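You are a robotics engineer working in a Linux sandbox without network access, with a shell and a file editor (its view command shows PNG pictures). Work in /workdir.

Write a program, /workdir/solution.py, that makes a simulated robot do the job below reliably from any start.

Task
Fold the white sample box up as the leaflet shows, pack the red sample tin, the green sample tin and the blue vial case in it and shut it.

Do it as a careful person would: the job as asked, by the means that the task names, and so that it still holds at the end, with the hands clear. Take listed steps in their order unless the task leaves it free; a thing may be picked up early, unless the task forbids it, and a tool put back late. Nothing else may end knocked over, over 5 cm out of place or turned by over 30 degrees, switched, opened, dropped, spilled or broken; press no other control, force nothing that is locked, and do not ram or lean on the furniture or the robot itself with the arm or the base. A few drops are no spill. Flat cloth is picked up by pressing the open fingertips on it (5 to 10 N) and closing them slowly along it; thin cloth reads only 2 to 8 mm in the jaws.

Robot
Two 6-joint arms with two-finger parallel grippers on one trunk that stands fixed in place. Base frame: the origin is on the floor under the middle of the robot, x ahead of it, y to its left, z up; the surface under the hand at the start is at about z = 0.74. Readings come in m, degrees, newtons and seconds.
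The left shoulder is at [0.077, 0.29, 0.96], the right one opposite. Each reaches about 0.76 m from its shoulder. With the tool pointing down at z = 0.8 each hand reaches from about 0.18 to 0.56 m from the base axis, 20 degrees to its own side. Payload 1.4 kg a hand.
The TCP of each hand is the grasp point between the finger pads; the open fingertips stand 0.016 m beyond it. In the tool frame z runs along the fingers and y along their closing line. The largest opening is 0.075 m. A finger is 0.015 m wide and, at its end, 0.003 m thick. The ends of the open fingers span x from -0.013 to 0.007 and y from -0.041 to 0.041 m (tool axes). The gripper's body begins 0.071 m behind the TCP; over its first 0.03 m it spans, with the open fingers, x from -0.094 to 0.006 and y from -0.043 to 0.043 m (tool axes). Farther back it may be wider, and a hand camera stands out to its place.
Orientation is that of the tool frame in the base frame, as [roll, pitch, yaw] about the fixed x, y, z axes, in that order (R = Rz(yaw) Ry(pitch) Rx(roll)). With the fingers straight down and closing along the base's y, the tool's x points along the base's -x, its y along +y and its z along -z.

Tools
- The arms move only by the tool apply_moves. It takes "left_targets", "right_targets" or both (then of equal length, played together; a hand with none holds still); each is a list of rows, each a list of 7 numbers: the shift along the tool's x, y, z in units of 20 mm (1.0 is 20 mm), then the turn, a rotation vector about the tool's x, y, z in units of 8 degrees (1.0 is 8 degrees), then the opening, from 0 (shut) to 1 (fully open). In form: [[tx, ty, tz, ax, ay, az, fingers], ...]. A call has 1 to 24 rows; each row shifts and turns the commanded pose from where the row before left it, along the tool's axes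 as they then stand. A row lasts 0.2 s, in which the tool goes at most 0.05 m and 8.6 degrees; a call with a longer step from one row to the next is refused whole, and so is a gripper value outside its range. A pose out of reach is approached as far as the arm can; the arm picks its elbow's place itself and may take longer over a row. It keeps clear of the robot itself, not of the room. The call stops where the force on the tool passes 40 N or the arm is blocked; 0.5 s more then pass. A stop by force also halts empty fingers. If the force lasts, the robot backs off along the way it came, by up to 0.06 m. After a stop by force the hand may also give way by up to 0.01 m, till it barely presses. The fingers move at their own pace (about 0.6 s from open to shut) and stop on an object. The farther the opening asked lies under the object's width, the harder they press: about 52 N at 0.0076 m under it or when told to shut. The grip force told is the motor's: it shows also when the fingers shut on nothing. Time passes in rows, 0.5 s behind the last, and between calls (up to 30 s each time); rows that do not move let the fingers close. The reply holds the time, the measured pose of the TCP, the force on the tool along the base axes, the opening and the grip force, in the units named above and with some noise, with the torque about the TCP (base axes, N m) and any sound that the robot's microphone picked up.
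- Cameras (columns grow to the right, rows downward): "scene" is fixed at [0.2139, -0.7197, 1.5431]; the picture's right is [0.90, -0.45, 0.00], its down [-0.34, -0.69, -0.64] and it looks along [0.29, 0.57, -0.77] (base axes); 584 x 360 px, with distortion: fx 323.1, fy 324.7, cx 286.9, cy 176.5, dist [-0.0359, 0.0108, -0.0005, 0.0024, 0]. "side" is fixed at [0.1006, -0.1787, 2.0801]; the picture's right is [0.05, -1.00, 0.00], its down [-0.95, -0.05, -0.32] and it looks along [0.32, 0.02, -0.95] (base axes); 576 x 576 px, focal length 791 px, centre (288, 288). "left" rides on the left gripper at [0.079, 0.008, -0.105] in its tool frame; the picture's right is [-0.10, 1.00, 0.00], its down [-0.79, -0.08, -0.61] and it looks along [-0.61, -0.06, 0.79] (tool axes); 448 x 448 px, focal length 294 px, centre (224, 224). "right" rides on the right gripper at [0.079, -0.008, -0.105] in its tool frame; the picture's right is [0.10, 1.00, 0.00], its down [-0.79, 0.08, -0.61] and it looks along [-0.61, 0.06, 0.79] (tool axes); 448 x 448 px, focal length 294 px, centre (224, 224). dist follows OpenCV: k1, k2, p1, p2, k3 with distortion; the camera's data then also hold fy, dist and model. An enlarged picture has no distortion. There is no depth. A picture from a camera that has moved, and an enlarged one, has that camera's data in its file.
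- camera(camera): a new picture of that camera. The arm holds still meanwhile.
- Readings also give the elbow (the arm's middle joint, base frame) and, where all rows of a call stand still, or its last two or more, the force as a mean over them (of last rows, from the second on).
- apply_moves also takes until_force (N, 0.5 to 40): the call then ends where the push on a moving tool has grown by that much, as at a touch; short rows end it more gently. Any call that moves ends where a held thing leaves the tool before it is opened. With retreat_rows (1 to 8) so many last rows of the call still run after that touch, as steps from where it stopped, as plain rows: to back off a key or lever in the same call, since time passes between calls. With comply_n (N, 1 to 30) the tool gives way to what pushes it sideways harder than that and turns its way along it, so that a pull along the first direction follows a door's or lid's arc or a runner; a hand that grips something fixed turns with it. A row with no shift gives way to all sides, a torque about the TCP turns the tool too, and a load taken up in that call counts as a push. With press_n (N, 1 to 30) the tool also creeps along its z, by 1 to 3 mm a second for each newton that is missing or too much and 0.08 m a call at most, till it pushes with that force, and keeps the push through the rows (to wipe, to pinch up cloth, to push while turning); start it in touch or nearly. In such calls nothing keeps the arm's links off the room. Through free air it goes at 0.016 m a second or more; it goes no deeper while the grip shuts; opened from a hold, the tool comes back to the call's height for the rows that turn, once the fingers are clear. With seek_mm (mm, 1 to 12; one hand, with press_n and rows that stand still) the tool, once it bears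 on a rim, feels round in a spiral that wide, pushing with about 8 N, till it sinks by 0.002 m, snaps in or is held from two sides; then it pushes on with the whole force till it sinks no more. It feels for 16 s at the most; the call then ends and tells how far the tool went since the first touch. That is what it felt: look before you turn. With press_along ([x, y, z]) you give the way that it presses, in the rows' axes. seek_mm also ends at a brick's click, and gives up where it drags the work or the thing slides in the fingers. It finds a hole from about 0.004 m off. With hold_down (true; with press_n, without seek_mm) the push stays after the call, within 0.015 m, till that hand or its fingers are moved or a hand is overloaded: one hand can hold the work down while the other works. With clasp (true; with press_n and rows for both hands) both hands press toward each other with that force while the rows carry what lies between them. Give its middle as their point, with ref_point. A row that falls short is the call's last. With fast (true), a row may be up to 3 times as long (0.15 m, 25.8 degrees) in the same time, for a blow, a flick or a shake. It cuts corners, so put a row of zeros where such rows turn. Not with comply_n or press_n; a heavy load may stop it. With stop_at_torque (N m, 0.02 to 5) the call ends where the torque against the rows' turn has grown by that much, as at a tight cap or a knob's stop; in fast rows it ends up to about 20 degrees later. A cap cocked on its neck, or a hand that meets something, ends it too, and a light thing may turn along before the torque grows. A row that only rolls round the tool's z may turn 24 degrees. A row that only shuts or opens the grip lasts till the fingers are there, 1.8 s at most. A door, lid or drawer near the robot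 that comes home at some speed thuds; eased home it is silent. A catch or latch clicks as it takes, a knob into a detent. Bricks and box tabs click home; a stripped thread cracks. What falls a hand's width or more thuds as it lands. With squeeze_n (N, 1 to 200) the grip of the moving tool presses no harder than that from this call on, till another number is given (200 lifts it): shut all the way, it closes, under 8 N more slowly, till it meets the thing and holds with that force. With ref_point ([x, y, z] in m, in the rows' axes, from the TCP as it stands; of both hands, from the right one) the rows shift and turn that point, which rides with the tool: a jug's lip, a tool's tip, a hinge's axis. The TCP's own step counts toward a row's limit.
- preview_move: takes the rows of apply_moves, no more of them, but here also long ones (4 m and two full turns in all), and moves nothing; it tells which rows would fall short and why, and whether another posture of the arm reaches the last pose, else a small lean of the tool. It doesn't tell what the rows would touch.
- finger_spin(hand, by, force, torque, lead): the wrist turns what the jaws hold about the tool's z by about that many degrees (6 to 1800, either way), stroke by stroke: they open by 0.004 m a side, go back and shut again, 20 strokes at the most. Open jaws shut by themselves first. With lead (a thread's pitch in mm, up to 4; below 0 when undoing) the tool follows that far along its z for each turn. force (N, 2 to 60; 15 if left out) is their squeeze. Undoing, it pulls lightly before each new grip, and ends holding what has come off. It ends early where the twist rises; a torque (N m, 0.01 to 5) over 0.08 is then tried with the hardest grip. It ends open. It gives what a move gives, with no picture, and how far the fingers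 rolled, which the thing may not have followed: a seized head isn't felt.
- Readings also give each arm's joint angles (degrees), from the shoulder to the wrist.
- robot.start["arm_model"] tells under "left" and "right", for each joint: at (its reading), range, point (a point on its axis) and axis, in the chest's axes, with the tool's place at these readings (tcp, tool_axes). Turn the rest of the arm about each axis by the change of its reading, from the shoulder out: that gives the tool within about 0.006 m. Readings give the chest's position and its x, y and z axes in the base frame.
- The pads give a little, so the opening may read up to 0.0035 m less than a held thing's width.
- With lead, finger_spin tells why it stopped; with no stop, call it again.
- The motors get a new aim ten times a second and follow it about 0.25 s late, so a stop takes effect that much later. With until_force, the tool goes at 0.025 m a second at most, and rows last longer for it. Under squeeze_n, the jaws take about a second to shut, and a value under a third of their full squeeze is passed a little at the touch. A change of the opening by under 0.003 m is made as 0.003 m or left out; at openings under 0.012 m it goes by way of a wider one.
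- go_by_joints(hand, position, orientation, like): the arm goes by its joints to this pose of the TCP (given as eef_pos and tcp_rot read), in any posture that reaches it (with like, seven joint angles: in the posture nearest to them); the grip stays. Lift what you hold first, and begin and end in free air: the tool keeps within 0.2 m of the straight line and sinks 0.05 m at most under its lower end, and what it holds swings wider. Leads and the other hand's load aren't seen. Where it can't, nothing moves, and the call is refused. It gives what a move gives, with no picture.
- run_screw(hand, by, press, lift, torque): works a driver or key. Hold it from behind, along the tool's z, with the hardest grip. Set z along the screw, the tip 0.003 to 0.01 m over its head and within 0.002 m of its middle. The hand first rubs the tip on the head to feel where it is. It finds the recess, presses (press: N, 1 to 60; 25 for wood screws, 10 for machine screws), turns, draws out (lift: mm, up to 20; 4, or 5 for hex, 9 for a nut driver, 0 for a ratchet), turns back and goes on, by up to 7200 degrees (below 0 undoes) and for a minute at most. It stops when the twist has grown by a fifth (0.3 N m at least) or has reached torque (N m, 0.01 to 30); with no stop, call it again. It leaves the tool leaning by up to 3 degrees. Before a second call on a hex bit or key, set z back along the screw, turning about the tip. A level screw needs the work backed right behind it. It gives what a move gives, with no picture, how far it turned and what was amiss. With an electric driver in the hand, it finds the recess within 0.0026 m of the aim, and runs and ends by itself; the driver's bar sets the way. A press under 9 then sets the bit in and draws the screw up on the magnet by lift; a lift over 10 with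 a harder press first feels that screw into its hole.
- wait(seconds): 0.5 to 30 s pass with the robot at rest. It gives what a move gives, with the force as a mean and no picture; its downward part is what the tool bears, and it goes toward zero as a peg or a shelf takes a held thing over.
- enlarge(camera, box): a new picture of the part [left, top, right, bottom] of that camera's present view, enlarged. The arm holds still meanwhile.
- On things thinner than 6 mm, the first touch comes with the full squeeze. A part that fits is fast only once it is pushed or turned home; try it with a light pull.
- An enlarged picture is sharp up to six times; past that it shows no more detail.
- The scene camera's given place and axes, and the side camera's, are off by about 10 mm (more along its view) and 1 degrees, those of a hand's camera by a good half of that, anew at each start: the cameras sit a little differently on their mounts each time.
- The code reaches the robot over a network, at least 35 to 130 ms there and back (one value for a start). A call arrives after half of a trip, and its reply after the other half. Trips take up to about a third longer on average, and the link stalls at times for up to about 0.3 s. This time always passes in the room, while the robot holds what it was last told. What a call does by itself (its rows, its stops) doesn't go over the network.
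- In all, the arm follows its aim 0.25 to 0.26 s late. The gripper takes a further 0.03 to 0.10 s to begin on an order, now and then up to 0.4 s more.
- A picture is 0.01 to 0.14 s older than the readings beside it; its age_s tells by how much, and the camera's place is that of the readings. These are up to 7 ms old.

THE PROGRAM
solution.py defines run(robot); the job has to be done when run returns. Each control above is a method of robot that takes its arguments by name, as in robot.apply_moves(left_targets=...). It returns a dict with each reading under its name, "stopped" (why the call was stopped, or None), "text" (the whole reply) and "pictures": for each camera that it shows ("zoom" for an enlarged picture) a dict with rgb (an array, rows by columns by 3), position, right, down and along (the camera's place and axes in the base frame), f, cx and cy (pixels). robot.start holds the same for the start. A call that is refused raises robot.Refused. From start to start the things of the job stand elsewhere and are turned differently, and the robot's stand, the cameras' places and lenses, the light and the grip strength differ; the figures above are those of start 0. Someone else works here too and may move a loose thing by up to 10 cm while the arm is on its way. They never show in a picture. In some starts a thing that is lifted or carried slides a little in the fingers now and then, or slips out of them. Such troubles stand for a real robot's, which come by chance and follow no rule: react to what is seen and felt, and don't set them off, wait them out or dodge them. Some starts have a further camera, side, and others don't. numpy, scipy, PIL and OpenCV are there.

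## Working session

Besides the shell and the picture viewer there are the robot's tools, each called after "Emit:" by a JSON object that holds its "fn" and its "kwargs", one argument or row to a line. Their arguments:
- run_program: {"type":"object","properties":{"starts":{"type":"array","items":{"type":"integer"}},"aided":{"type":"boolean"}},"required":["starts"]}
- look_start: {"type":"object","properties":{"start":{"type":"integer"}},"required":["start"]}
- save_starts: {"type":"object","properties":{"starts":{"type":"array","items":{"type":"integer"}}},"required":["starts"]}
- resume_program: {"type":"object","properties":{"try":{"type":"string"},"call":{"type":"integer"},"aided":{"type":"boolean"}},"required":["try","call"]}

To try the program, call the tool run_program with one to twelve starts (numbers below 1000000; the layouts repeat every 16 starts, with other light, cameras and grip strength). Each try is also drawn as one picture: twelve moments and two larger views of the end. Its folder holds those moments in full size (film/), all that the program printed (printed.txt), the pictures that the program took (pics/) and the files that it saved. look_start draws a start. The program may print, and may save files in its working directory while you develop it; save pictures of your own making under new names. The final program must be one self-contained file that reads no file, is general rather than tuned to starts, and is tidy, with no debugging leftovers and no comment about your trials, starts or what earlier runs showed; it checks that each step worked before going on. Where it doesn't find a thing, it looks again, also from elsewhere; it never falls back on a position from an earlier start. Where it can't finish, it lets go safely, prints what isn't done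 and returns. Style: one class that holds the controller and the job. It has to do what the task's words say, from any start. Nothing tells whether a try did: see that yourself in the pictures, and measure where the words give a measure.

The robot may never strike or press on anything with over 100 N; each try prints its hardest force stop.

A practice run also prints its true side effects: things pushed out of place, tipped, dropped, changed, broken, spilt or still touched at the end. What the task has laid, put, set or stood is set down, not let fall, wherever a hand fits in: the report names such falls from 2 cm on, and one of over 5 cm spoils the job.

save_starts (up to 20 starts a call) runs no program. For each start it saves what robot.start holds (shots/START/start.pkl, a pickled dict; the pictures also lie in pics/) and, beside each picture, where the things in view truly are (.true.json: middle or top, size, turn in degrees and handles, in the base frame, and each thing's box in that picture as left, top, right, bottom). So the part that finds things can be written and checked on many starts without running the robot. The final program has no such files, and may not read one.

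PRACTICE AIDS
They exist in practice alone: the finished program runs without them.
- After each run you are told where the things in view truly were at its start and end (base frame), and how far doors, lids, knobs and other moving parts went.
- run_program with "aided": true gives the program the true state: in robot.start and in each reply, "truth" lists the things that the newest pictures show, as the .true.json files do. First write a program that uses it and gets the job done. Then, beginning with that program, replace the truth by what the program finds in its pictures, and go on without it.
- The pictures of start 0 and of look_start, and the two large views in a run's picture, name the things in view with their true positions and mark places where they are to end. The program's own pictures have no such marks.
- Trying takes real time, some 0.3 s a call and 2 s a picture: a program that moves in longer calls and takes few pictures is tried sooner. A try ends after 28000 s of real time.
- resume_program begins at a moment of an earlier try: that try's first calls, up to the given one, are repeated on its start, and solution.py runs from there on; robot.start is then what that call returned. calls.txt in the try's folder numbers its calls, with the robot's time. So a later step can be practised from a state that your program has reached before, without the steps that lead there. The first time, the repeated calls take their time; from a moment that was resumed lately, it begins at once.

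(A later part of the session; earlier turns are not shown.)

```bash
cd /workdir; cat src/a_geom.py src/b_vision.py
```

```text
"""Folds the sample box, packs the two tins and the vial case in it and shuts it.

All work is planned in the box's frame, in millimetres and degrees: X across the box (away from
the robot), Y toward the front wall, Z up from the table. The arms' readings are several degrees
off, so each hand is calibrated on the way by fitting a model of the box to its camera's pictures.
"""
from types import SimpleNamespace as Record

import cv2
import numpy as np
from scipy.ndimage import map_coordinates
from scipy.spatial.transform import Rotation

LEFT, RIGHT = 'left', 'right'


def vec(*values):
    return np.array(values, float)


def rot(vector):
    """Matrix of a rotation vector in degrees."""
    return cv2.Rodrigues(np.radians(np.array(vector, float)))[0]


def rotvec(matrix):
    """Rotation vector of a matrix, in degrees."""
    return np.degrees(Rotation.from_matrix(matrix).as_rotvec())


def rx(angle):
    return rot((angle, 0, 0))


def ry(angle):
    return rot((0, angle, 0))


def rz(angle):
    return rot((0, 0, angle))


def sin(angle):
    return np.sin(np.radians(angle))


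def cos(angle):
    return np.cos(np.radians(angle))


def norm(vector):
    return float(np.linalg.norm(vector))


# ---------------------------------------------------------------- the arms

JOINTS = [0, 1, 3, 4, 5, 6]                     # the third of the seven readings is no joint
DEAD_BAND = vec(.33, 1.1, .75, .62, .65, .65)   # lag of each joint by friction, degrees
STIFFNESS = np.radians(vec(80, 80, 80, 10, 10, 10))  # of each joint's servo, N m a degree
TIP = vec(0, 0, 16)                             # the fingers' end, from the TCP
FULL_OPENING = 75.
DOWN = np.diag([-1., 1, -1])
UP = vec(0, 0, 1)


def tool(yaw=0, lean=0, toward=0):
    """Tool turned by yaw about the vertical, its fingers leant to point toward an azimuth."""
    return rz(toward) @ ry(-lean) @ rz(yaw - toward) @ DOWN


def push(x=0, y=0, z=0, at=(0, 0, 0)):
    """The load (N and N m) of a force that the hand exerts at an offset from the fingers' end."""
    return np.r_[x, y, z, np.cross(at, (x, y, z)) / 1000]


def landing(place, load):
    """Stations that bring the fingers down gently on a place and then build up a load."""
    return [place + 8 * UP, place + 3 * UP, place, *((None, None, None, load * part) for part in (.06, .12, .2, 1))]


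def make_chain(model, chest):
    axes = np.array(model['axis'])[JOINTS]
    return Record(at=np.array(model['at'])[JOINTS], range=np.array(model['range'])[JOINTS].T,
                  points=(np.array(model['point'])[JOINTS] + chest) * 1000,
                  axes=axes / np.linalg.norm(axes, axis=1)[:, None],
                  tcp=(np.array(model['tcp']) + chest) * 1000,
                  turn=Rotation.from_matrix(np.array(model['tool_axes']).T).as_matrix())


def forward(chain, q):
    """TCP, tool axes, Jacobian (mm and degrees per degree) and the joints' places."""
    turn, shift, points, axes = np.eye(3), np.zeros(3), np.zeros((6, 3)), np.zeros((6, 3))
    for i, angle in enumerate(q - chain.at):
        points[i], axes[i] = turn @ chain.points[i] + shift, turn @ chain.axes[i]
        turn = turn @ rot(chain.axes[i] * angle)
        shift = points[i] - turn @ chain.points[i]
    tcp = turn @ chain.tcp + shift
    return tcp, turn @ chain.turn, np.vstack([np.radians(np.cross(axes, tcp - points)).T, axes.T]), points


def inverse(chain, tcp, turn, q, slack=0):
    """Joint angles near q for a pose, and by how many millimetres they miss it."""
    weight = vec(1, 1, 1, 3, 3, 3)
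    for _ in range(40):
        place, axes, jacobian, _ = forward(chain, q)
        error = np.r_[tcp - place, rotvec(turn @ axes.T)] * weight
        if np.abs(error).max() < .01:
            break
        jacobian = jacobian * weight[:, None]
        step = np.linalg.solve(jacobian.T @ jacobian + .02 * np.eye(6), jacobian.T @ error)
        q = np.clip(q + step * min(1, 10 / np.abs(step).max()), chain.range[0] - slack, chain.range[1] + slack)
    return q, norm(error)


def gravity_torques(chain, q):
    """Rough weight torque on each joint (N m); the joints' flex and play follow it."""
    tcp, turn, jacobian, points = forward(chain, q)
    masses = [(1, 1.3, points[1:3].mean(0)), (2, 1., points[2:4].mean(0)), (3, .45, points[3:5].mean(0)),
              (4, .4, points[5]), (5, .6, tcp + turn @ vec(-40, 0, -90))]
    return np.array([sum(np.cross(place - points[j], vec(0, 0, -.00981 * mass)) @ jacobian[3:, j]
                         for link, mass, place in masses if link >= j) for j in range(6)])


# ---------------------------------------------------------------- the box

CARD = 3.


def set_angle(peak):
    """The angle that a crease keeps after it was held at peak for some seconds."""
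    return max(.62 * peak - 6, min(peak, 6))


def mirrored(half):
    return half + [(-x, y) for x, y in half[::-1]]


def make_panels():
    """Each panel of the flat blank: parent, hinge point, hinge axis, outline, the outline's creases."""
    panels = {
        'base': (None, (0, 0), (1, 0), mirrored([(86.5, -81.6), (86.5, 81.6)]), (0, 1, 2, 3)),
        'front': ('base', (0, 81.6), (1, 0), mirrored([(86.4, 81.6), (87.9, 86.5), (87.9, 130.6)]), (0, 2, 4, 5)),
        'top': ('front', (0, 130.6), (1, 0), mirrored([(83.5, 130.6), (83.5, 137.5)]), (1, 3)),
        'inner': ('top', (0, 137.5), (1, 0), mirrored([(83.5, 137.5), (80.6, 183.9), (65.1, 183.9), (63.1, 186.9),
                                                       (32.2, 186.9), (30, 183.9)]), (2, 4, 6, 8, 11)),
        'back': ('base', (0, -81.6), (-1, 0), mirrored([(86.3, -130.6), (86.3, -81.6)]), (1, 3)),
        'lid': ('back', (0, -130.6), (-1, 0), mirrored([(82.3, -283.2), (82.3, -130.6)]), (0, 1, 2, 3)),
        'flap': ('lid', (0, -283.2), (-1, 0), mirrored([(65, -323.3), (76.9, -283.2)]), (1,))}
    pairs = {
        'side': ('base', (86.5, 0), (0, -1), [(86.5, -78.2), (135.8, -78.2), (135.8, 78.2), (86.5, 78.2)], (0, 2, 3)),
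        'front ear': ('side', (0, 78.2), (1, 0),
                      [(90, 78.2), (133.7, 78.2), (133.7, 117.8), (123.5, 137.8), (90, 137.8)], (0,)),
        'back ear': ('side', (0, -78.2), (-1, 0),
                     [(90, -78.2), (90, -134.3), (123.4, -134.3), (133.7, -114.5), (133.7, -78.2)], (4,)),
        'wing': ('lid', (82.3, 0), (0, -1), [(82.3, -137.4), (82.3, -276.4), (122.9, -260.2), (122.9, -182),
                                             (114.7, -165.4), (106.6, -152.9), (97.3, -143.2), (89.6, -138.4)], (0,))}
    for name, (parent, hinge, axis, outline, creases) in pairs.items():
        for sign, which in ((1, 'far '), (-1, 'near ')):
            panels[which + name] = (which + parent if parent == 'side' else parent, (sign * hinge[0], hinge[1]),
                                    (axis[0], sign * axis[1]), [(sign * x, y) for x, y in outline], creases)
    return panels


PANELS = make_panels()
NAMES = list(PANELS)
SLOTS = [[(s * 29.6, 72.5), (s * 65.8, 72.5), (s * 65.8, 77), (s * 29.6, 77)] for s in (1, -1)]
HULLS = {name: cv2.convexHull(np.array(panel[3], np.float32))[:, 0].astype(float) for name, panel in PANELS.items()}


# The panels that are lifted from the table: where on the crease, which way they lie from it, and how far.
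CREASES = {'far side': ((86.5, -45), 0, 49.3), 'near side': ((-86.5, -35), 180, 49.3), 'inner': ((-5, 137.5), 90, 46.4),
           'far wing': ((82.3, -222), 0, 40.6), 'near wing': ((-82.3, -222), 180, 40.6), 'flap': ((0, -283.2), -90, 40.1)}


def panel_frames(folds):
    """For each panel the turn and shift that take its flat coordinates to the box's."""
    frames = {'base': (np.eye(3), np.zeros(3))}
    for name in NAMES[1:]:
        parent, hinge, axis = PANELS[name][:3]
        turn, shift = frames[parent]
        hinge, fold = vec(*hinge, CARD / 2), rot(vec(*axis, 0) * folds.get(name, 0))
        frames[name] = turn @ fold, shift + turn @ (hinge - fold @ hinge)
    return frames


def winding(outline):
    edges = np.roll(outline, -1, 0) - outline
    return edges, np.sign(np.sum(outline[:, 0] * edges[:, 1] - outline[:, 1] * edges[:, 0]))


def make_samples(gap=4.):
    """Points on the cut edges: panel, x, y, tangent, normal into the card."""
    samples = []
    for k, name in enumerate(NAMES):
        loops = [(*PANELS[name][3:], 1)] + [(slot, (), -1) for slot in SLOTS if name == 'base']
        for outline, creases, sense in loops:
            outline = np.array(outline, float)
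            edges, sign = winding(outline)
            for i, edge in enumerate(edges):
                count, along = max(1, round(norm(edge) / gap)), edge / norm(edge)
                samples += [(k, *(outline[i] + edge * (j + .5) / count), *along, *(along[::-1] * (-1, 1) * sign * sense))
                            for j in range(count) if i not in creases]
    return np.array(samples)


SAMPLES = make_samples()


def inside(hull, points):
    edges, sign = winding(hull)
    offsets = points[:, None] - hull
    return (sign * (edges[:, 0] * offsets[..., 1] - edges[:, 1] * offsets[..., 0]) > 0).all(1)


# ---------------------------------------------------------------- pictures

def make_view(picture):
    rgb = np.asarray(picture['rgb'])
    gray = cv2.GaussianBlur(rgb.astype(np.float32).mean(2), (0, 0), .7)
    white = np.percentile(gray, 96)
    dark = cv2.morphologyEx((gray < .33 * white).astype(np.uint8), cv2.MORPH_OPEN, np.ones((9, 9), np.uint8))
    return Record(rgb=rgb, gray=gray, white=white, dark=cv2.dilate(dark, np.ones((7, 7), np.uint8)),
                  size=vec(*gray.shape[::-1]), eye=np.array(picture['position']) * 1000,
                  turn=Rotation.from_matrix(np.array([picture[k] for k in ('right', 'down', 'along')]).T).as_matrix(),
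                  focal=vec(picture['f'], picture.get('fy', picture['f'])),
                  centre=vec(picture['cx'], picture['cy']) - .5, dist=picture.get('dist'))


def project(view, points):
    """Pixels of points that are given in the camera's frame."""
    flat = points[..., :2] / np.maximum(points[..., 2:], 1)
    if view.dist is not None:
        k1, k2, p1, p2, k3 = view.dist
        x, y = flat[..., 0], flat[..., 1]
        r = np.minimum(x * x + y * y, 2)
        scale = 1 + r * (k1 + r * (k2 + r * k3))
        flat = np.stack([x * scale + 2 * p1 * x * y + p2 * (r + 2 * x * x),
                         y * scale + p1 * (r + 2 * y * y) + 2 * p2 * x * y], -1)
    return flat * view.focal + view.centre


def sample(image, pixels, order=1):
    return map_coordinates(image, [pixels[..., 1], pixels[..., 0]], order=order, mode='nearest')


def find_eye(view, mount, opening):
    """The hand camera's true place in the tool's frame, from where it sees the open fingertips."""
    tips = vec((4.5, -opening / 2 - 2, 15), (4.5, opening / 2 + 2, 15))
    expected = project(view, (tips - mount.eye) @ mount.turn)
    across = (expected[1] - expected[0]) / norm(expected[1] - expected[0])
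    down, grid, rays = vec(-across[1], across[0]), np.arange(-45, 45, .25), []
    for pixel in expected:
        patch = sample(view.rgb.astype(np.float32).mean(2),
                       pixel + grid[None, :, None] * across + grid[:, None, None] * down, 3)
        dark, light = np.percentile(patch[-80:], 8), np.median(patch[:200])
        count, labels, stats, _ = cv2.connectedComponentsWithStats((patch < (dark + light) / 2).astype(np.uint8))
        fingers = [i for i in range(1, count) if stats[i, 1] > 0 and stats[i, 1] + stats[i, 3] == len(grid)]
        if not fingers or light < 2.2 * dark:
            return None
        finger = max(fingers, key=lambda i: stats[i, 4])
        top = stats[finger, 1]
        column = np.nonzero(labels[top:top + 4] == finger)[1].mean()
        ray = mount.turn @ np.r_[(pixel + (grid[0] + column / 4) * across + grid[top] * down - view.centre) / view.focal, 1]
        rays.append(np.eye(3) - np.outer(ray, ray) / (ray @ ray))
    eye = np.linalg.solve(sum(rays), sum(ray @ tip for ray, tip in zip(rays, tips)))
    return eye if norm(rays[0] @ (eye - tips[0])) < .9 and norm(eye - mount.eye) < 24 else None


def edge_points(frames, eye, index, face=None):
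    """Edge samples on the card's face that looks at the eye: points, tangents, inward normals, face, face normals."""
    samples = SAMPLES[index]
    panel = samples[:, 0].astype(int)
    turns, shifts = (np.array([frames[name][i] for name in NAMES])[panel] for i in (0, 1))
    points, tangents, inward = (turns[..., 0] * samples[:, i, None] + turns[..., 1] * samples[:, i + 1, None]
                                for i in (1, 3, 5))
    normals = turns[..., 2]
    points = points + shifts + CARD / 2 * normals
    if face is None:
        face = np.sign(((eye - points) * normals).sum(1))
    return points + CARD / 2 * face[:, None] * normals, tangents, inward, face, normals


def hidden(frames, eye, points, owner):
    covered = np.zeros(len(points), bool)
    for k, name in enumerate(NAMES):
        turn, shift = frames[name]
        origin, local = (eye - shift) @ turn - (0, 0, CARD / 2), (points - shift) @ turn - (0, 0, CARD / 2)
        behind = np.flatnonzero((local[:, 2] * origin[2] < 0) & (owner != k))
        local = local[behind]
        crossing = local + (origin - local) * (local[:, 2] / (local[:, 2] - origin[2]))[:, None]
        covered[behind[inside(HULLS[name], crossing[:, :2])]] = True
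    return covered


def match_edges(view, frames, turn, eye, reach):
    """Finds the picture's edge beside each edge sample that a camera (turn, eye in the box's frame) should see."""
    index = np.arange(len(SAMPLES))
    points, tangents, inward, face, normals = edge_points(frames, eye, index)
    local, rays = (points - eye) @ turn, eye - points
    pixels = project(view, local)
    shown = ((local[:, 2] > 30) & (pixels > 3).all(1) & (pixels < view.size - 4).all(1)
             & (np.abs((rays * normals).sum(1)) > .12 * np.linalg.norm(rays, axis=1)))
    shown[shown] = ~hidden(frames, eye, points[shown], SAMPLES[shown, 0])
    index, tangents, inward, face, pixels, local = (a[shown] for a in (index, tangents, inward, face, pixels, local))
    along = project(view, local + tangents @ turn) - pixels
    along /= np.linalg.norm(along, axis=1)[:, None] + 1e-9
    outward = along[:, ::-1] * (1, -1)
    outward *= -np.sign(((project(view, local + inward @ turn) - pixels) * outward).sum(1))[:, None]
    steps = np.arange(-reach - 3, reach + 3.1)
    line = pixels[:, None] + steps[:, None] * outward[:, None]
    profile = sum(sample(view.gray, line + side * along[:, None]) for side in (-1.5, 0, 1.5)) / 3 / view.white
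    fall = profile[:, :-2] - profile[:, 2:]
    middle, line, steps = fall[:, 2:-2], line[:, 3:-3], steps[3:-3]
    peaks = ((middle >= fall[:, 1:-3]) & (middle > fall[:, 3:-1]) & (middle > .05) & (profile[:, :-6] > .45)
             & (sample(view.dark, line, 0) == 0) & (line > 2).all(2) & (line < view.size - 3).all(2))
    score = np.where(peaks, np.minimum(middle, .15) * np.exp(-.7 * (steps / reach) ** 2), 0)
    rows, best = np.arange(len(index)), score.argmax(1)
    before, peak, after = (fall[rows, best + i] for i in (1, 2, 3))
    offset = steps[best] + np.clip(.5 * (before - after) / np.minimum(before - 2 * peak + after, -1e-6), -.5, .5)
    hit = score[rows, best] > 0
    return Record(index=index[hit], face=face[hit], normal=outward[hit], pixels=(pixels + offset[:, None] * outward)[hit],
                  shown=index[sample(view.dark, pixels, 0) == 0], expected=pixels)


def fit_edges(view, model, size, reaches, guess=None):
    """Fits model(x) = (folds, camera turn, eye) to a picture; x has a standard normal prior."""
    x = np.zeros(size) if guess is None else guess
    for reach in reaches:
        folds, turn, eye = model(x)
        found = match_edges(view, panel_frames(folds), turn, eye, reach)

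        def misfit(at):
            folds, turn, eye = model(at)
            points = edge_points(panel_frames(folds), eye, found.index, found.face)[0]
            return ((project(view, (points - eye) @ turn) - found.pixels) * found.normal).sum(1)

        error, step = misfit(x), np.zeros(size)
        jacobian = np.array([(misfit(x + nudge * 1e-3) - error) * 1e3 for nudge in np.eye(size)]).T
        for scale in np.geomspace(reach, max(reach / 5, .7), 6):
            weight = 1 / (1 + ((error + jacobian @ step) / scale) ** 2) ** 2 / max(1.5, reach / 2) ** 2
            information = jacobian.T @ (jacobian * weight[:, None]) + np.eye(size)
            step = -np.linalg.solve(information, jacobian.T @ (weight * error) + x)
        x = x + step
    fitting = found.index[np.abs(error + jacobian @ step) < 1.2]
    return Record(x=x, cov=np.linalg.inv(information), fitting=fitting, shown=found.shown, found=found,
                  score=len(fitting) - 1.5 * x @ x)
```

```bash
cd /workdir; cat src/c_ctl.py
```

```text
# ---------------------------------------------------------------- the controller and the job

# Each arm's error in the joints, true less read, as five terms a joint: zero offset, flex, drag by friction,
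# play, and a rest that fades with the posture. The estimate holds the box's x, y, z and yaw before them.
ERROR_MEAN = np.r_[np.zeros(12), np.full(6, -.12), np.zeros(12)]
ERROR_SPREAD = np.r_[1.5, 2.5, 3, 3, 2.5, 2, .01, .08, .2, .8, .7, .1, np.full(6, .07),
                     .01, .01, .01, .3, .5, .7, .2, .15, .2, .3, .35, .3]
USUAL_TORQUES = vec(0, 10.5, 4.8, .3, 0, 0)
MOST_STRAIN = 85.   # a command much farther from the hand than this counts as a blocked arm


class Unfinished(Exception):
    """The job can't go on."""


class Mishap(Exception):
    """A step went wrong; it may be tried again."""


class BoxJob:
    def __init__(self, robot):
        self.robot, self.state = robot, robot.start
        self.mean = np.r_[0, 0, 740, 0, ERROR_MEAN, ERROR_MEAN]
        self.cov = np.diag(np.r_[15, 15, 3, 2, ERROR_SPREAD, ERROR_SPREAD] ** 2)
        self.folds = {name: 0. for name in NAMES[1:]}
        self.arms = {}
        for k, hand in enumerate((LEFT, RIGHT)):
            chain = make_chain(robot.start['arm_model'][hand], vec(*robot.start['chest position']))
            self.arms[hand] = Record(chain=chain, terms=slice(4 + 30 * k, 34 + 30 * k), drag=np.zeros(6),
                                     seen_at=chain.at, mount=None, eye=None, opening=FULL_OPENING)
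            self.find_mount(hand, make_view(robot.start['pictures'][hand]))
        for hand in self.arms:
            self.take_over(hand)

    # ------------------------------------------------------------ readings

    def call(self, control, **arguments):
        reply = getattr(self.robot, control)(**arguments)
        if 'left_eef_pos' in reply:
            self.state = reply
        return reply

    def read_pose(self, hand):
        return (vec(*self.state[hand + '_eef_pos']) * 1000,
                Rotation.from_euler('xyz', self.state[hand + '_tcp_rot'], degrees=True).as_matrix())

    def read_joints(self, hand):
        return inverse(self.arms[hand].chain, *self.read_pose(hand), vec(*self.state[hand + '_joint angles'])[JOINTS], 5)[0]

    def error_terms(self, arm, q):
        """The matrix that takes an arm's part of the estimate to its joints' errors at the angles q."""
        torques = gravity_torques(arm.chain, q)
        terms = np.ones(6), torques - USUAL_TORQUES, arm.drag, np.tanh(torques / .05), np.full(6, self.likeness(arm, q))
        return np.hstack([np.diag(term) for term in terms])

    @staticmethod
    def likeness(arm, q):
        return np.exp(-norm((q - arm.seen_at) * (1, 1, 1, 1, 1, .4)) / 60)

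    def box_frame(self, mean=None):
        mean = self.mean if mean is None else mean
        return mean[:3], rz(mean[3])

    def to_box(self, place, turn):
        origin, axes = self.box_frame()
        return (place - origin) @ axes, axes.T @ turn

    def to_base(self, place, turn):
        origin, axes = self.box_frame()
        return origin + axes @ place, axes @ turn

    def true_pose(self, hand, q=None):
        """Where the fingers' end is taken to be, in the base frame."""
        arm = self.arms[hand]
        q = self.read_joints(hand) if q is None else q
        tcp, turn = forward(arm.chain, q + self.error_terms(arm, q) @ self.mean[arm.terms])[:2]
        return tcp + turn @ TIP, turn

    def tip(self, hand):
        """Where the fingers' end is taken to be, in the box's frame."""
        return self.to_box(*self.true_pose(hand))

    # ------------------------------------------------------------ motion

    def resync(self, hand):
        """Takes the measured pose as the commanded one, as the robot does after a stop."""
        arm = self.arms[hand]
        arm.command, arm.q = self.read_pose(hand), self.read_joints(hand)
        arm.drag, arm.load, arm.strain = np.zeros(6), push(), np.zeros(6)

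    def take_over(self, hand):
        """Sets the robot's commanded pose to a known one: that which the hand has now, in free air."""
        self.resync(hand)
        self.call('go_by_joints', hand=hand, position=self.state[hand + '_eef_pos'],
                  orientation=self.state[hand + '_tcp_rot'], like=self.state[hand + '_joint angles'])

    def aim(self, hand):
        """The pose that the hand was last sent to, in the box's frame, its opening and its load."""
        arm = self.arms[hand]
        return (*self.to_box(*self.true_pose(hand, arm.q)), arm.opening, arm.load)

    def command_for(self, arm, place, turn, load):
        """The pose to command so that the fingers' end truly comes to a pose in the box's frame and exerts a load."""
        place, turn = self.to_base(place, turn)
        error = self.error_terms(arm, arm.q) @ self.mean[arm.terms]
        q, miss = inverse(arm.chain, place - turn @ TIP, turn, arm.q + error, 8)
        force, torque = load.reshape(2, 3) @ self.box_frame()[1].T
        jacobian = forward(arm.chain, q)[2]
        strain = (np.degrees(jacobian[:3]).T @ force / 1000
                  + jacobian[3:].T @ (torque + np.cross(turn @ TIP, force) / 1000)) / STIFFNESS
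        strain *= MOST_STRAIN / max(norm(jacobian[:3] @ strain), MOST_STRAIN)
        q = q - self.error_terms(arm, q - error) @ self.mean[arm.terms]
        if miss > 3 or (q < arm.chain.range[0] - 1).any() or (q > arm.chain.range[1] + 1).any():
            raise Mishap(f'a pose is out of reach {np.round(q)} {miss:.0f}')
        change = q - arm.q + .1 * (strain - arm.strain)
        arm.load, arm.strain = load, strain
        arm.drag, arm.q = np.clip(arm.drag + np.sign(change) * np.maximum(np.abs(change) - .02, 0) / .08, -1, 1), q
        return forward(arm.chain, np.clip(q + strain + DEAD_BAND * arm.drag, *arm.chain.range))[:2]

    def leeway(self, hand, *stations):
        """By how many degrees the joints stay within their ranges at the worst of these stations."""
        arm, least = self.arms[hand], np.inf
        for station in stations:
            place, turn = self.to_base(*station[:2])
            q, miss = inverse(arm.chain, place - turn @ TIP, turn, arm.chain.at, 30)
            q = q - self.error_terms(arm, q) @ self.mean[arm.terms]
            least = min(least, (q - arm.chain.range[0]).min(), (arm.chain.range[1] - q).min(), q[2] / 2 - 14, 40 - 40 * miss)
        return least

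    def move(self, paths, step=25, swing=6, rest=0, **options):
        """Takes each hand through its stations (place, turn, opening, load; None keeps one); both pass theirs together."""
        before = {hand: Record(**vars(arm)) for hand, arm in self.arms.items()}
        try:
            rows = self.plan(paths, step, swing, rest)
        except Mishap:
            for hand, arm in before.items():
                vars(self.arms[hand]).update(vars(arm))
            raise
        heard = ''
        for first in range(0, len(next(iter(rows.values()))), 24):
            reply = self.call('apply_moves', **{hand + '_targets': rows[hand][first:first + 24] for hand in rows}, **options)
            trouble = reply['stopped'] or next((f'{key}: {reply[key]}' for key in reply if 'out of reach' in key), None)
            if trouble:
                for hand in rows:
                    self.resync(hand)
                raise Mishap(f'a move was cut short ({trouble})')
            heard += reply['text']
        return heard

    def plan(self, paths, step, swing, rest):
        last = {hand: self.aim(hand) for hand in paths}
        rows = {hand: [] for hand in paths}
        for k in range(max(map(len, paths.values()))):
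            legs = {}
            for hand, path in paths.items():
                station = path[k] if k < len(path) else ()
                station = (*(station if isinstance(station, tuple) else (station,)), None, None, None, None)
                goal = [old if new is None else new for old, new in zip(last[hand], station)]
                legs[hand], last[hand] = (last[hand], goal, rotvec(last[hand][1].T @ goal[1])), goal
            count = max(int(max(.1, norm(goal[0] - start[0]) / step, norm(turn) / swing, norm(goal[3][:3] - start[3][:3]) / 5) - .02) + 1
                        for start, goal, turn in legs.values())
            for part in np.arange(1, count + 1) / count:
                poses = {hand: self.command_for(self.arms[hand], start[0] + (goal[0] - start[0]) * part,
                                                start[1] @ rot(turn * part), start[3] + (goal[3] - start[3]) * part)
                         for hand, (start, goal, turn) in legs.items()}
                self.add_rows(rows, poses, {hand: last[hand][2] for hand in paths})
        for _ in range(rest):
            self.add_rows(rows, {hand: self.arms[hand].command for hand in paths}, {hand: last[hand][2] for hand in paths})
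        return rows

    def add_rows(self, rows, poses, openings):
        """Appends to each hand's rows as many as the longest way to these commanded poses needs."""
        ways = {hand: (place - self.arms[hand].command[0], rotvec(self.arms[hand].command[1].T @ turn))
                for hand, (place, turn) in poses.items()}
        count = max(int(max(norm(shift) / 49, norm(turn) / 8.5)) + 1 for shift, turn in ways.values())
        for hand, (shift, turn) in ways.items():
            arm = self.arms[hand]
            for k in range(count):
                axes = arm.command[1] @ rot(turn * k / count)
                rows[hand].append([*(shift @ axes / count / 20).tolist(), *(turn / count / 8).tolist(),
                                   float(np.clip(openings[hand] / FULL_OPENING, 0, 1))])
            arm.command, arm.opening = poses[hand], openings[hand]

    def travel(self, goals, height=85, rest=1):
        """Takes hands to (place, turn, opening) by way of a height at which they pass over the box."""
        paths = {}
        for hand, (place, turn, opening) in goals.items():
            start = self.aim(hand)[0]
            paths[hand] = [(vec(*start[:2], max(start[2], height)), None, None, push()),
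                           (vec(*place[:2], max(place[2] + 15, height)), turn, opening), vec(*place) + 15 * UP,
                           vec(*place) + 6 * UP, vec(*place)]
        self.move(paths, step=35, swing=8.3, rest=rest)

    # ------------------------------------------------------------ calibration

    def loosen_box(self, shift, turn):
        """Tells the estimate that the box may have moved by about so much."""
        self.cov[:4, :4] += np.diag(vec(shift, shift, 0, turn) ** 2)

    def find_mount(self, hand, view):
        """Notes where the hand's camera is said to sit and, once both open fingertips show, where it truly sits."""
        arm = self.arms[hand]
        if arm.mount is None:
            tcp, turn = self.read_pose(hand)
            arm.mount = Record(eye=(view.eye - tcp) @ turn, turn=turn.T @ view.turn)
        if arm.eye is None and self.state[hand + '_width'] > .07:
            arm.eye = find_eye(view, arm.mount, self.state[hand + '_width'] * 1000)

    def snap(self, hand):
        """A picture of a hand's camera, and the joint angles that the readings gave for it."""
        arm = self.arms[hand]
        view = make_view(self.call('camera', camera=hand)['pictures'][hand])
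        self.find_mount(hand, view)
        turn = view.turn @ arm.mount.turn.T
        return view, inverse(arm.chain, view.eye - turn @ arm.mount.eye, turn, self.read_joints(hand), 5)[0]

    def look(self, hand, loose=None):
        """Fits the box to a hand's picture, and so mends the estimate and the loose folds (name: spread)."""
        arm, loose = self.arms[hand], loose or {}
        view, q = self.snap(hand)
        if arm.eye is None:
            return None
        rest, kept = np.arange(arm.terms.stop - 6, arm.terms.stop), self.likeness(arm, q) * .9
        self.mean[rest] *= kept
        self.cov[rest] *= kept
        self.cov[:, rest] *= kept
        self.cov[rest, rest] += (1 - kept ** 2) * ERROR_SPREAD[-6:] ** 2
        arm.seen_at = q
        terms = self.error_terms(arm, q)
        tcp, turn, jacobian, _ = forward(arm.chain, q + terms @ self.mean[arm.terms])
        origin = self.mean[:3]
        # How the tool's pose about its TCP, as seen from the box, changes with the estimate.
        effect = np.zeros((6, len(self.mean)))
        effect[:, arm.terms], effect[:3, :3] = jacobian @ terms, -np.eye(3)
        effect[:, 3] = -np.r_[np.radians(np.cross((0, 0, 1), tcp - origin)), 0, 0, 1]
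        spread = effect @ self.cov @ effect.T + np.diag(vec(.3, .3, .3, .1, .1, .1) ** 2)
        root = np.linalg.cholesky(spread)

        def model(x):
            change = root @ x[:6]
            axes = rot(change[3:]) @ turn
            eye, camera = self.to_box(tcp + change[:3] + axes @ arm.eye, axes @ arm.mount.turn)
            return {**self.folds, **{name: self.folds[name] + loose[name] * v for name, v in zip(loose, x[6:])}}, camera, eye

        doubt = 2.5 * np.sqrt(np.trace(spread[:3, :3])) + 5 * np.sqrt(np.trace(spread[3:, 3:])) + 2 * max(loose.values(), default=0)
        reaches = [r for r in (70, 50, 30, 20, 14, 8) if r < doubt + 10]
        fit = max((fit_edges(view, model, 6 + len(loose), (*reaches[k:], 5, 3, 3)) for k in range(min(3, len(reaches)))),
                  key=lambda result: result.score)
        fit.view, fit.model = view, model
        fit.good = len(fit.fitting) > max(25, .5 * len(fit.shown))
        if fit.good:
            gain = self.cov @ effect.T @ np.linalg.inv(root).T
            self.folds = model(fit.x)[0]
            self.mean = self.mean + gain @ fit.x[:6]
            self.cov = self.cov - gain @ (np.eye(6) - fit.cov[:6, :6]) @ gain.T
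        return fit
```

```bash
cd /workdir; cat src/d_fold.py src/x_dbg.py
```

```text
    # ------------------------------------------------------------ moving the blank

    def press(self, grips, force=17):
        """Sets each hand's shut fingers down on the card at its (spot, turn)."""
        self.travel({hand: (vec(*spot, 30), turn, 0) for hand, (spot, turn) in grips.items()}, rest=0)
        self.move({hand: landing(vec(*spot, CARD + 1), push(z=-force)) for hand, (spot, turn) in grips.items()}, step=15)

    def lift_off(self, *hands, height=70):
        self.move({hand: [(None, None, None, push()), self.aim(hand)[0] + height * UP] for hand in hands}, step=35, rest=1)

    def drag(self, hand, spot, goal, turn=None):
        """Slides the box to goal (x, y in the base frame) under fingertips that are pressed on it at spot."""
        spot, shift = vec(*spot, CARD), vec(*(goal[:2] - self.mean[:2]), 0) @ self.box_frame()[1]
        along = shift / norm(shift)
        turn = tool(-self.mean[3]) if turn is None else turn
        self.travel({hand: (spot + 25 * UP, turn, FULL_OPENING)})
        self.move({hand: [*landing(spot, push(z=-14)), (None, None, None, push(*(5 * along[:2]), -14)), spot + 1.05 * shift]},
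                  step=12, rest=1)
        moved = self.tip(hand)[0] - spot
        self.lift_off(hand)
        self.mean[:2] += (self.box_frame()[1] @ moved)[:2]
        self.loosen_box(4 + .08 * norm(shift), 2 + .03 * norm(shift))

    # ------------------------------------------------------------ folding

    def pinch(self, hand, name):
        """Lifts a flat panel's edge well off the table with one hand.

        One pad is closed against the panel's edge while the other fingertip, pressed on the card, slides
        just over the crease. The hand then rolls about the crease and takes the panel along.
        """
        spot, outward, length = CREASES[name]
        out, hinge, tilt, span = rz(outward)[:, 0], vec(*spot, CARD), -3.5, length - 5

        def station(inset, lean, width, opening=None, force=20, share=1., inward=0):
            along = out * cos(lean) + UP * sin(lean)
            return (hinge - inset * out + along * width / 2, tool((outward + 90) % 180, lean, outward) @ ry(-skew),
                    opening or width, push(*(-force * UP - inward * along), at=-along * width / 2 * share))

        for roll, skew in ((54, 0), (54, 8), (50, 8), (50, 16), (46, 16), (46, 24), (42, 24), (38, 24)):
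            if self.leeway(hand, station(10, tilt, length + 15), station(-3, roll, span)) > 4:
                break
        print('roll, skew', roll, skew)
        down = station(10, tilt, length + 15, share=.2)
        self.travel({hand: (down[0] + 55 * UP, down[1], FULL_OPENING)})
        self.look(hand)
        self.move({hand: [(down[0] + 25 * UP, *down[1:3]), *landing(down[0], down[3])]}, step=15)
        self.move({hand: [station(min(10, width - length + 2), tilt, width, share=.2)
                          for width in np.linspace(length + 15, span, 6)[1:]]}, rest=1)
        self.move({hand: [station(-3, tilt, span, span + 4, share=.7)]}, rest=1)
        self.move({hand: [station(-3, tilt, span, span - 8, share=.7, inward=4)]}, rest=4, squeeze_n=10)
        self.move({hand: [station(-3, lean, span, span - 8, inward=4) for lean in np.linspace(tilt, roll, 25)[1:]]})
        self.call('wait', seconds=1.5)
        self.trace(hand, 'roll')
        held = self.state[hand + '_grip_force'] > 4
        self.move({hand: [station(-5, roll, span + 8, FULL_OPENING, 10), station(-5, roll, FULL_OPENING, force=10),
                          station(-5, roll / 2, FULL_OPENING, force=0), (down[0] + 70 * UP, down[1])]},
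                  step=35, swing=8, rest=1, squeeze_n=200)
        self.loosen_box(4, 1)
        self.folds[name] = set_angle(roll) - 3 if held else 0
        return held

    def sweep(self, hand, name, turn, offset, peak, last_force=5):
        """Pushes a lifted panel over to peak with the shut fingers, sets the crease and eases it back."""
        spot, outward, length = CREASES[name]
        out, hinge, angle = rz(outward)[:, 0], vec(*spot, CARD / 2), self.folds[name]
        grip = np.clip(length * sin(angle) - 6, 6, 12)

        def station(fold, share=1):
            along, normal = out * cos(fold) + UP * sin(fold), out * sin(fold) - UP * cos(fold)
            depth = np.interp(fold, (45, 75), (grip, 12))
            force = share * np.interp(fold, (30, 60, 135, max(peak, 136)), (5 if angle < 30 else 0, 1.5, 4.5, last_force))
            if fold < 90:
                return hinge + length * along + CARD / 2 * normal - depth * UP + offset * out, turn, 0, push(*(-force * out))
            return hinge + (length - depth) * along + (CARD / 2 + offset * sin(fold)) * normal, turn, 0, push(*(-force * normal))

        start = station(angle, 0)[0]
        self.travel({hand: (start + 14 * out + 55 * UP, turn, 0)})
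        self.look(hand, {name: 3})
        self.move({hand: [start + 14 * out + 12 * UP, start + 14 * out + 5 * UP, start + 14 * out]}, step=15, rest=1)
        self.move({hand: [start, *(station(fold) for fold in np.linspace(angle, peak, int((peak - angle) / 9) + 2))]}, step=8)
        self.call('wait', seconds=4.5 if peak > 120 else 2)
        self.trace(hand, 'peak')
        back = set_angle(peak) - 20
        self.move({hand: [*(station(fold, 0) for fold in np.linspace(peak, back, 7)), station(back, 0)[0] + 8 * out + 45 * UP]}, step=15)
        self.loosen_box(3, 1.5)
        self.folds[name] = set_angle(peak)

    def carry(self, hand, side, *goals):
        """Takes the box by a raised side wall and slides it through goals (x, y, yaw in the base frame)."""
        spot, outward, _ = CREASES[side]
        out = rz(outward)[:, 0]
        place, turn = vec(*spot, 22), tool(90) @ ry(-12)
        self.travel({hand: (place + 6 * out + 50 * UP, turn, 60)})
        self.look(hand, {side: 5})
        self.move({hand: [place + 6 * out, (place + 2 * out, None, 25), (place, None, 0)]}, step=12, rest=4, squeeze_n=45)
        self.trace(hand, 'gripped')
        start, poses = self.mean[[0, 1, 3]], []
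        for goal in goals:
            count = int(max(norm(goal[:2] - start[:2]) / 15, abs(goal[2] - start[2]) / 3)) + 1
            poses, start = [*poses, *np.linspace(start, goal, count + 1)[1:]], goal
        self.move({hand: [self.to_box(vec(x, y, self.mean[2]) + rz(yaw) @ (place + 2 * UP), rz(yaw) @ turn) for x, y, yaw in poses]}, rest=2)
        self.mean[[0, 1, 3]] = goals[-1]
        self.loosen_box(5, 2)
        self.move({hand: [(place + 3 * out, None, 20), (place + 8 * out, None, 50), (), place + 8 * out + 60 * UP]}, rest=1)
        self.look(hand, {side: 5})

    def fold_ear(self, hand, which, end, peak=140):
        """Takes an ear by its faces and turns it in about its crease, with the side wall kept leaning out a little."""
        side, ear = which + ' side', f'{which} {end} ear'
        across, along = 1 if which == 'far' else -1, 1 if end == 'front' else -1

        def station(fold, opening, rise=0):
            turn, shift = panel_frames({side: 83, ear: fold})[ear]
            return (turn @ vec(across * 113.5, along * 114, CARD / 2) + shift + rise * UP,
                    ry(across * (7 - rise / 5)) @ tool(across * along * (.87 * fold - 76)), opening)

        self.travel({hand: station(0, 40, 50)})
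        self.look(hand, {side: 3})
        self.move({hand: [station(0, 40)]}, step=12, rest=1)
        self.move({hand: [station(0, 0)]}, rest=4, squeeze_n=8)
        self.trace(hand, 'ear held')
        self.move({hand: [station(fold, 0) for fold in np.linspace(0, peak, 20)[1:]]}, swing=8)
        self.call('wait', seconds=4)
        self.trace(hand, 'ear peak')
        self.move({hand: [*(station(fold, 0) for fold in np.linspace(peak, 85, 7)[1:]), station(85, 25), station(85, 25),
                          station(85, 25, 30), station(85, 25, 65)]}, swing=8, rest=1)
        self.folds[ear] = set_angle(peak)
        self.loosen_box(2, 1)

    def roll_front(self, hand, turn):
        """Raises the front wall by its inner wall, rolls that over the ears and squeezes the tabs home."""
        lifted = self.folds['inner']

        def tip(folds, depth):
            frame, total = panel_frames(folds)['inner'], sum(folds.values())
            if total < 90:
                return frame[0] @ vec(0, 183.9, 0) + frame[1] + vec(0, 3.5, -depth)
            return frame[0] @ vec(0, 183.9 - depth, -2) + frame[1]

        grip = np.clip(46.4 * sin(lifted) - 6, 6, 10)
        path = []
        for part in np.linspace(0, 1, 17):
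            folds = {'front': 90 * part, 'top': 45 * part, 'inner': lifted + (45 - lifted) * part}
            total, opening = sum(folds.values()), np.interp(part, (.15, .75), (0, 58))
            force = np.interp(total, (40, 90), (3, 1)) * vec(0, -sin(max(total, 90)), cos(max(total, 90)))
            path.append((tip(folds, np.interp(total, (60, 90), (grip, 11))) + (0, opening / 2, 0), turn, opening, push(*force)))
        self.travel({hand: (path[0][0] + (0, 14, 30), turn, 0)}, rest=0)
        self.move({hand: [path[0][0] + (0, 14, 0)]}, step=12, rest=1)
        self.move({hand: path[:9]}, step=10)
        self.trace(hand, 'half')
        self.move({hand: path[9:]}, step=10)
        self.trace(hand, 'over')
        path = []
        for fold in np.linspace(0, 90, 10):
            inner = vec(0, 74.7 - 36 * cos(fold) - 1.5 * sin(fold), 50.5 - 36 * sin(fold) + 1.5 * cos(fold))
            opening = np.interp(fold, (0, 60), (97, 83.1)) - inner[1]
            path.append((inner + (0, opening / 2, 0), turn, opening, push(z=-4 * cos(fold))))
        for k in (0, 3, 6):
            self.move({hand: path[k:k + 3 + (k == 6)]}, step=8)
            self.trace(hand, 'down')
        self.move({hand: [(None, None, 0)]}, rest=2)
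        self.trace(hand, 'squeezed')
        self.move({hand: [(None, None, 30)]}, rest=2)
        self.move({hand: [self.aim(hand)[0] + 80 * UP]})


np.set_printoptions(precision=1, suppress=True, linewidth=200)
TRUE_NAMES = {'right side': 'near side', 'left side': 'far side', 'right back ear': 'near back ear', 'left back ear': 'far back ear',
  'right front ear': 'near front ear', 'left front ear': 'far front ear', 'front wall': 'front', 'wall top': 'top', 'inner wall': 'inner',
  'back wall': 'back', 'lid': 'lid', 'right lid wing': 'near wing', 'left lid wing': 'far wing', 'lid flap': 'flap'}
def short(n): return ''.join(w[0] for w in n.split()) if ' ' in n else n
class Dbg(BoxJob):
    n = 0; truth = None
    def call(s, control, **k):
        r = BoxJob.call(s, control, **k); s.n += 1; s.truth = r.get('truth', s.truth)
        if 'left_eef_pos' in r:
            for l in r['text'].split('\n'):
                if l.strip() and not l.startswith(('time_s', 'left_', 'right_', 'chest', 'left joints', 'right joints')): print('   MSG', s.n, l[:200])
            if control == 'apply_moves':
                with open('log.txt', 'a') as f:
                    for h, a in s.arms.items():
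                        q = s.read_joints(h); J = forward(a.chain, q)[2]; qc = inverse(a.chain, *a.command, q, 5)[0]
                        tau = np.degrees(J[:3]).T@r[h+'_wrist_force']/1000+J[3:].T@r[h+'_torque']
                        print(s.n, int(h == RIGHT), *np.round(np.r_[q, qc, tau, a.q, a.drag], 3), file=f)
        return r
    def mark(s, tag):
        import pickle
        d = {k: v for k, v in s.__dict__.items() if k not in ('robot', 'state', 'v0')}
        d['pics0'] = {c: {k: (np.zeros(np.shape(v), np.uint8) if k == 'rgb' else v) for k, v in p.items()} for c, p in getattr(s, 'pics0', None).items()}
        pickle.dump(d, open(f'mark_{tag}.pkl', 'wb')); print(f'MARK {tag} call {s.n} t={s.state["time_s"]:.0f}')
    @classmethod
    def make(c, robot):
        if 'SAVED' not in globals():
            s = c(robot); s.pics0 = robot.start['pictures']; return s
        import pickle, base64, zlib
        s = c.__new__(c); s.__dict__.update(pickle.loads(zlib.decompress(base64.b64decode(SAVED)))); s.robot = robot; s.state = robot.start
        if 'left_eef_pos' not in s.state: s.call('wait', seconds=.5)
        return s
    def tfolds(s):
        return {TRUE_NAMES.get(t['name'][17:], t['name'][17:]): t['now'] for t in s.truth or [] if 'now' in t and t['name'].startswith('white sample box')}
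    def tbox(s):
        for t in s.truth or []:
            if t['name'] == 'white sample box': return vec(t['centre'][0]*1000, t['centre'][1]*1000, t['centre'][2]*1000-1.5, (t['yaw'] % 360)-180, t['tilt'])
    def from_truth(s):
        s.truth = s.truth or s.robot.start['truth']; b = s.tbox(); s.mean[[0, 1, 3]] = b[[0, 1, 3]]; s.folds.update(s.tfolds())
        s.cov[:4, :] = 0; s.cov[:, :4] = 0; s.cov[:4, :4] = np.diag(vec(1, 1, .5, .5)**2)
    def ang(s):
        b = s.tbox(); o = ' '.join(f'{short(k)}={v:.0f}' for k, v in sorted(s.tfolds().items()) if abs(v) > .7)
        return o + ('' if b is None else f' | d {b[:4]-s.mean[:4]} t{b[4]:.0f}'.replace('  ', ' '))
    def say(s, h, tag=''):
        p, R = s.tip(h); a = s.aim(h)
        print(s.n, tag, h[0], p, 'e', p-a[0], 'r', rotvec(R@a[1].T), 'F', vec(*s.state[h+'_wrist_force'])@s.box_frame()[1], 'w', round(s.state[h+'_width']*1000, 1), 'g', round(s.state[h+'_grip_force']), s.ang())
    def look(s, h, loose=None, **k):
        p0, R0 = s.tip(h); f = BoxJob.look(s, h, loose, **k)
        if f is None: print(s.n, 'look', h, 'no eye'); return f
        p, R = s.tip(h)
        print(s.n, 'look', h[0], 'ok' if f.good else 'BAD', len(f.fitting), '/', len(f.shown), 'dp', p-p0, 'dr', rotvec(R@R0.T), ' '.join(f'{short(k)}={s.folds[k]:.0f}' for k in loose or {}))
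        im = cv2.resize(np.ascontiguousarray(f.view.rgb[..., ::-1]), None, fx=2, fy=2, interpolation=cv2.INTER_CUBIC)
        for pts, col, r in ((f.found.expected, (0, 0, 255), 6), (f.found.pixels, (0, 255, 0), 4)):
            for u in pts: cv2.circle(im, tuple(int(round(a)) for a in ((u+.5)*2-.5)*4), r, col, -1, cv2.LINE_AA, 2)
        cv2.imwrite(f'fit{s.n:03d}.jpg', im)
        return f
    def zoom(s, cam, p=(0, 0, 20), size=330):
        v = make_view(s.pics0[cam]) if not hasattr(s, 'v0') or cam not in s.v0 else s.v0[cam]
        s.v0 = {**getattr(s, 'v0', {}), cam: v}
        c = (s.to_base(vec(*p), np.eye(3))[0]-v.eye)@v.turn; uv = project(v, c); r = size/2*v.focal[0]/c[2]; uv = np.clip(uv, r, v.size-r)
        return s.call('enlarge', camera=cam, box=[int(uv[0]-r), int(uv[1]-r), int(uv[0]+r), int(uv[1]+r)])
    def trace(s, h, tag): s.say(h, tag)
    def to_standard(s, S=(395, -50, 0)):
        S = vec(*S); s.from_truth(); y0 = s.mean[3]
        s.travel({LEFT: (s.to_box(vec(330, 300, 900), DOWN)[0], tool(-y0), 75), RIGHT: (vec(-20, -40, 80), tool(-y0), 75)}, rest=3); s.look(RIGHT)
        for it in range(6):
            now = s.mean[[0, 1, 3]]; d = S-now
            if norm(d[:2]) < 10 and abs(d[2]) < 4: break
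            s.drag(RIGHT, (0, -45), now+d*(*[min(1, 130/norm(d[:2]))]*2, min(1, 16/abs(d[2]))))
            s.look(RIGHT); print('   box', s.mean[:4], s.ang())
```

```bash
cd /workdir; cat exp/f2.py; echo ------; cat exp/e2.py; echo -----; cat exp/f4.py; ls runs | tail -20; ls start0/pics; cat off.py
```

```text
def run(robot):
    s = Dbg.make(robot); R = RIGHT; L = LEFT
    s.from_truth(); y0 = s.mean[3]
    s.travel({L: (s.to_box(vec(330, 300, 900), DOWN)[0], tool(-y0), 75), R: (vec(-20, -40, 80), tool(-y0), 75)}, rest=3); s.look(R)
    print(s.pinch(R, 'far side'))
    s.travel({L: (vec(0, 110, 80), tool(0, 25, -60), 75)}, rest=2); s.look(L)
    s.press({L: ((0, 60), tool(0, 30, -70))})
    s.sweep(R, 'far side', tool(0, 18, 50), 8, 147, 11); s.look(R, {'far side': 5}); print(s.ang())
    s.lift_off(L); s.travel({L: (vec(0, 250, 110), tool(0), 75)})
    s.carry(R, 'far side', vec(400, -60, 0)); print(s.ang()); s.mark('carried')
    for nm in ('near side', 'near wing', 'far wing', 'flap'):
        print(s.pinch(R, nm))
    s.travel({R: (vec(0, -220, 100), tool(0), 75)})
    print(s.pinch(L, 'inner')); s.mark('pinched')
    s.press({L: ((0, 60), tool(0, 30, -70))})
    s.sweep(R, 'near side', tool(80, 10, 0), 4, 147, 11); s.look(R, {'near side': 5}); print(s.ang()); s.mark('sides')
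    s.folds.update(s.tfolds())
    for which in ('far', 'near'):
        s.fold_ear(R, which, 'back')
    s.lift_off(L); s.travel({L: (vec(0, 220, 110), tool(0), 75)})
    s.drag(R, (0, 0), vec(380, -5), tool(0)); s.look(R); print(s.ang())
    s.travel({R: (vec(0, -60, 80), tool(0, 30, 70), 0)}); s.look(R)
    s.press({R: ((0, -30), tool(0, 30, 70))})
    for which in ('far', 'near'):
        s.fold_ear(L, which, 'front')
    s.look(L); print(s.ang()); s.mark('ears')
------


def run(robot):
    s = Dbg.make(robot); R = RIGHT; L = LEFT
    s.folds.update(s.tfolds())
    s.travel({L: (vec(-5, 155, 70), tool(0), 75)}, height=95); s.look(L)
    s.folds['inner'] = s.pinch(L, (-5, 137.5), 90, 46.4, 0, 46); s.look(L, {'inner': 4}); print(s.ang())
    s.folds.update(s.tfolds())
    s.mark('inner')
    def tr(h, tag): s.say(h, tag); s.zoom('side', (0, 100, 20), 260)
    s.trace = tr
    s.roll_front(L, tool(0))
    s.look(L); print(s.ang()); del s.trace
    s.mark('front')
-----


def trial(s, hand, name, variant, bias, skew, N=20, top=9):
    spot, outward, length = CREASES[name]
    out, hinge = rz(outward)[:, 0], vec(*spot, CARD)
    def station(inset, lean, width, opening=None, force=N, share=1., inward=0):
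        along = out * cos(lean) + UP * sin(lean)
        return (hinge - inset * out + along * width / 2, tool((outward + 90) % 180, lean+bias, outward) @ ry(-skew),
                opening or width, push(*(-force * UP - inward * along), at=-along * width / 2 * share))
    def tr(t): print(f" {t}{s.state[hand+'_width']*1000-length:.1f}/g{s.state[hand+'_grip_force']:.0f}/a{s.tfolds().get(name,-9):.1f}/N{s.state[hand+'_wrist_force'][2]:.0f}", end='')
    print(name, variant, bias, skew, N, end=':')
    tilt = -3.5 if variant == 'A' else -6
    down = station(10, tilt, length + 15, share=.2)
    s.move({hand: [(down[0] + 25 * UP, *down[1:3]), *landing(down[0], down[3])]}, step=15, squeeze_n=200)
    if variant == 'A':
        span = length-5
        s.move({hand: [station(min(10, width - length + 2), tilt, width, share=.2) for width in np.linspace(length + 15, span, 6)[1:]]}, rest=1); tr('c')
        s.move({hand: [station(-3, tilt, span, span + 4, share=.7)]}, rest=1)
        s.move({hand: [station(-3, tilt, span, span - 8, share=.7, inward=4)]}, rest=4, squeeze_n=10); tr('b'); op = span-8
    else:
        span = length-1
        s.move({hand: [station(min(10, width - length + 2), tilt, width, share=.2) for width in np.linspace(length + 15, span, 5)[1:]]}, rest=1); tr('c')
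        tilt = -3; span = length-5; op = length-6
        s.move({hand: [station(1, tilt, length-1, share=1, inward=3)]}); tr('u')
        s.move({hand: [station(-3, tilt, span, op, inward=3)]}, rest=2); tr('b')
    s.move({hand: [station(-3, lean, span, op, inward=4) for lean in np.linspace(tilt, top, 7)[1:]]}); tr('r')
    s.move({hand: [station(-3, top, span+8, 70, force=8), station(-3, 0, 70, force=0), down[0]+25*UP]}, step=35, rest=1, squeeze_n=200)
    print()

def run(robot):
    s = Dbg.make(robot); R = RIGHT; L = LEFT
    Dbg.look = lambda s, h, l=None: BoxJob.look(s, h, l)
    for name, skew in (('near side', 16), ('near side', 0), ('near wing', 8)):
        spot = CREASES[name][0]
        s.travel({R: (vec(spot[0]-20, spot[1], 50), tool(90) @ ry(-skew), 75)}); s.look(R)
        for variant in 'AB':
            for bias in (0, -2, 2):
                trial(s, R, name, variant, bias, skew); s.loosen_box(3, 1); s.look(R)
030_start14
031_start14
031_start15
032_start14
032_start15
033_start15
034_start15
035_start14
035_start15
036_start15
037_start15
038_start15
039_start15
040_start15
041_start15
042_start15
043_start15
044_start15
045_start15
046_start15
000_left.json
000_left.png
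000_right.json
000_right.png
000_scene.json
000_scene.png
000_side.json
000_side.png
import os,sys,glob,pickle,json
os.chdir('/workdir')
exec(''.join(open(_f).read() for _f in sorted(glob.glob('src/[a-h]_*.py'))))
np.set_printoptions(precision=1,suppress=True,linewidth=200)
def loadpic(f):
    f=f.rsplit('.',1)[0]; j=json.load(open(f+'.json')); j['rgb']=cv2.imread(f+'.png')[...,::-1]; return j
LAY=np.load('layouts.npy')
def tile(ims,cols,w,out='v/a.png'):
    ims=[cv2.resize(i,(w,int(i.shape[0]*w/i.shape[1])),interpolation=cv2.INTER_AREA) for i in ims]; h=max(i.shape[0] for i in ims)
    M=np.zeros((h*((len(ims)+cols-1)//cols),w*cols,3),np.uint8)
    for k,i in enumerate(ims): M[k//cols*h:k//cols*h+i.shape[0],k%cols*w:k%cols*w+w]=i
    cv2.imwrite(out,M)
ST=pickle.load(open('shots/1/start.pkl','rb'))
CH={h:make_chain(ST['arm_model'][h],vec(*ST['chest position'])) for h in (LEFT,RIGHT)}
def reach(h,box,p,T,q=None):
    "joint angles and the least margin to a limit (deg); box=(x,y,yaw)"
    B=rz(box[2]); P=vec(box[0],box[1],740)+B@p; T=B@T; c=CH[h]
    q,m=inverse(c,P-T@TIP,T,c.at if q is None else q,30)
    if m>1 or q[2]<2: return q,-99
    return q,min((q-c.range[0]).min(),(c.range[1]-q).min(),(q[2]-25)/2)
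```

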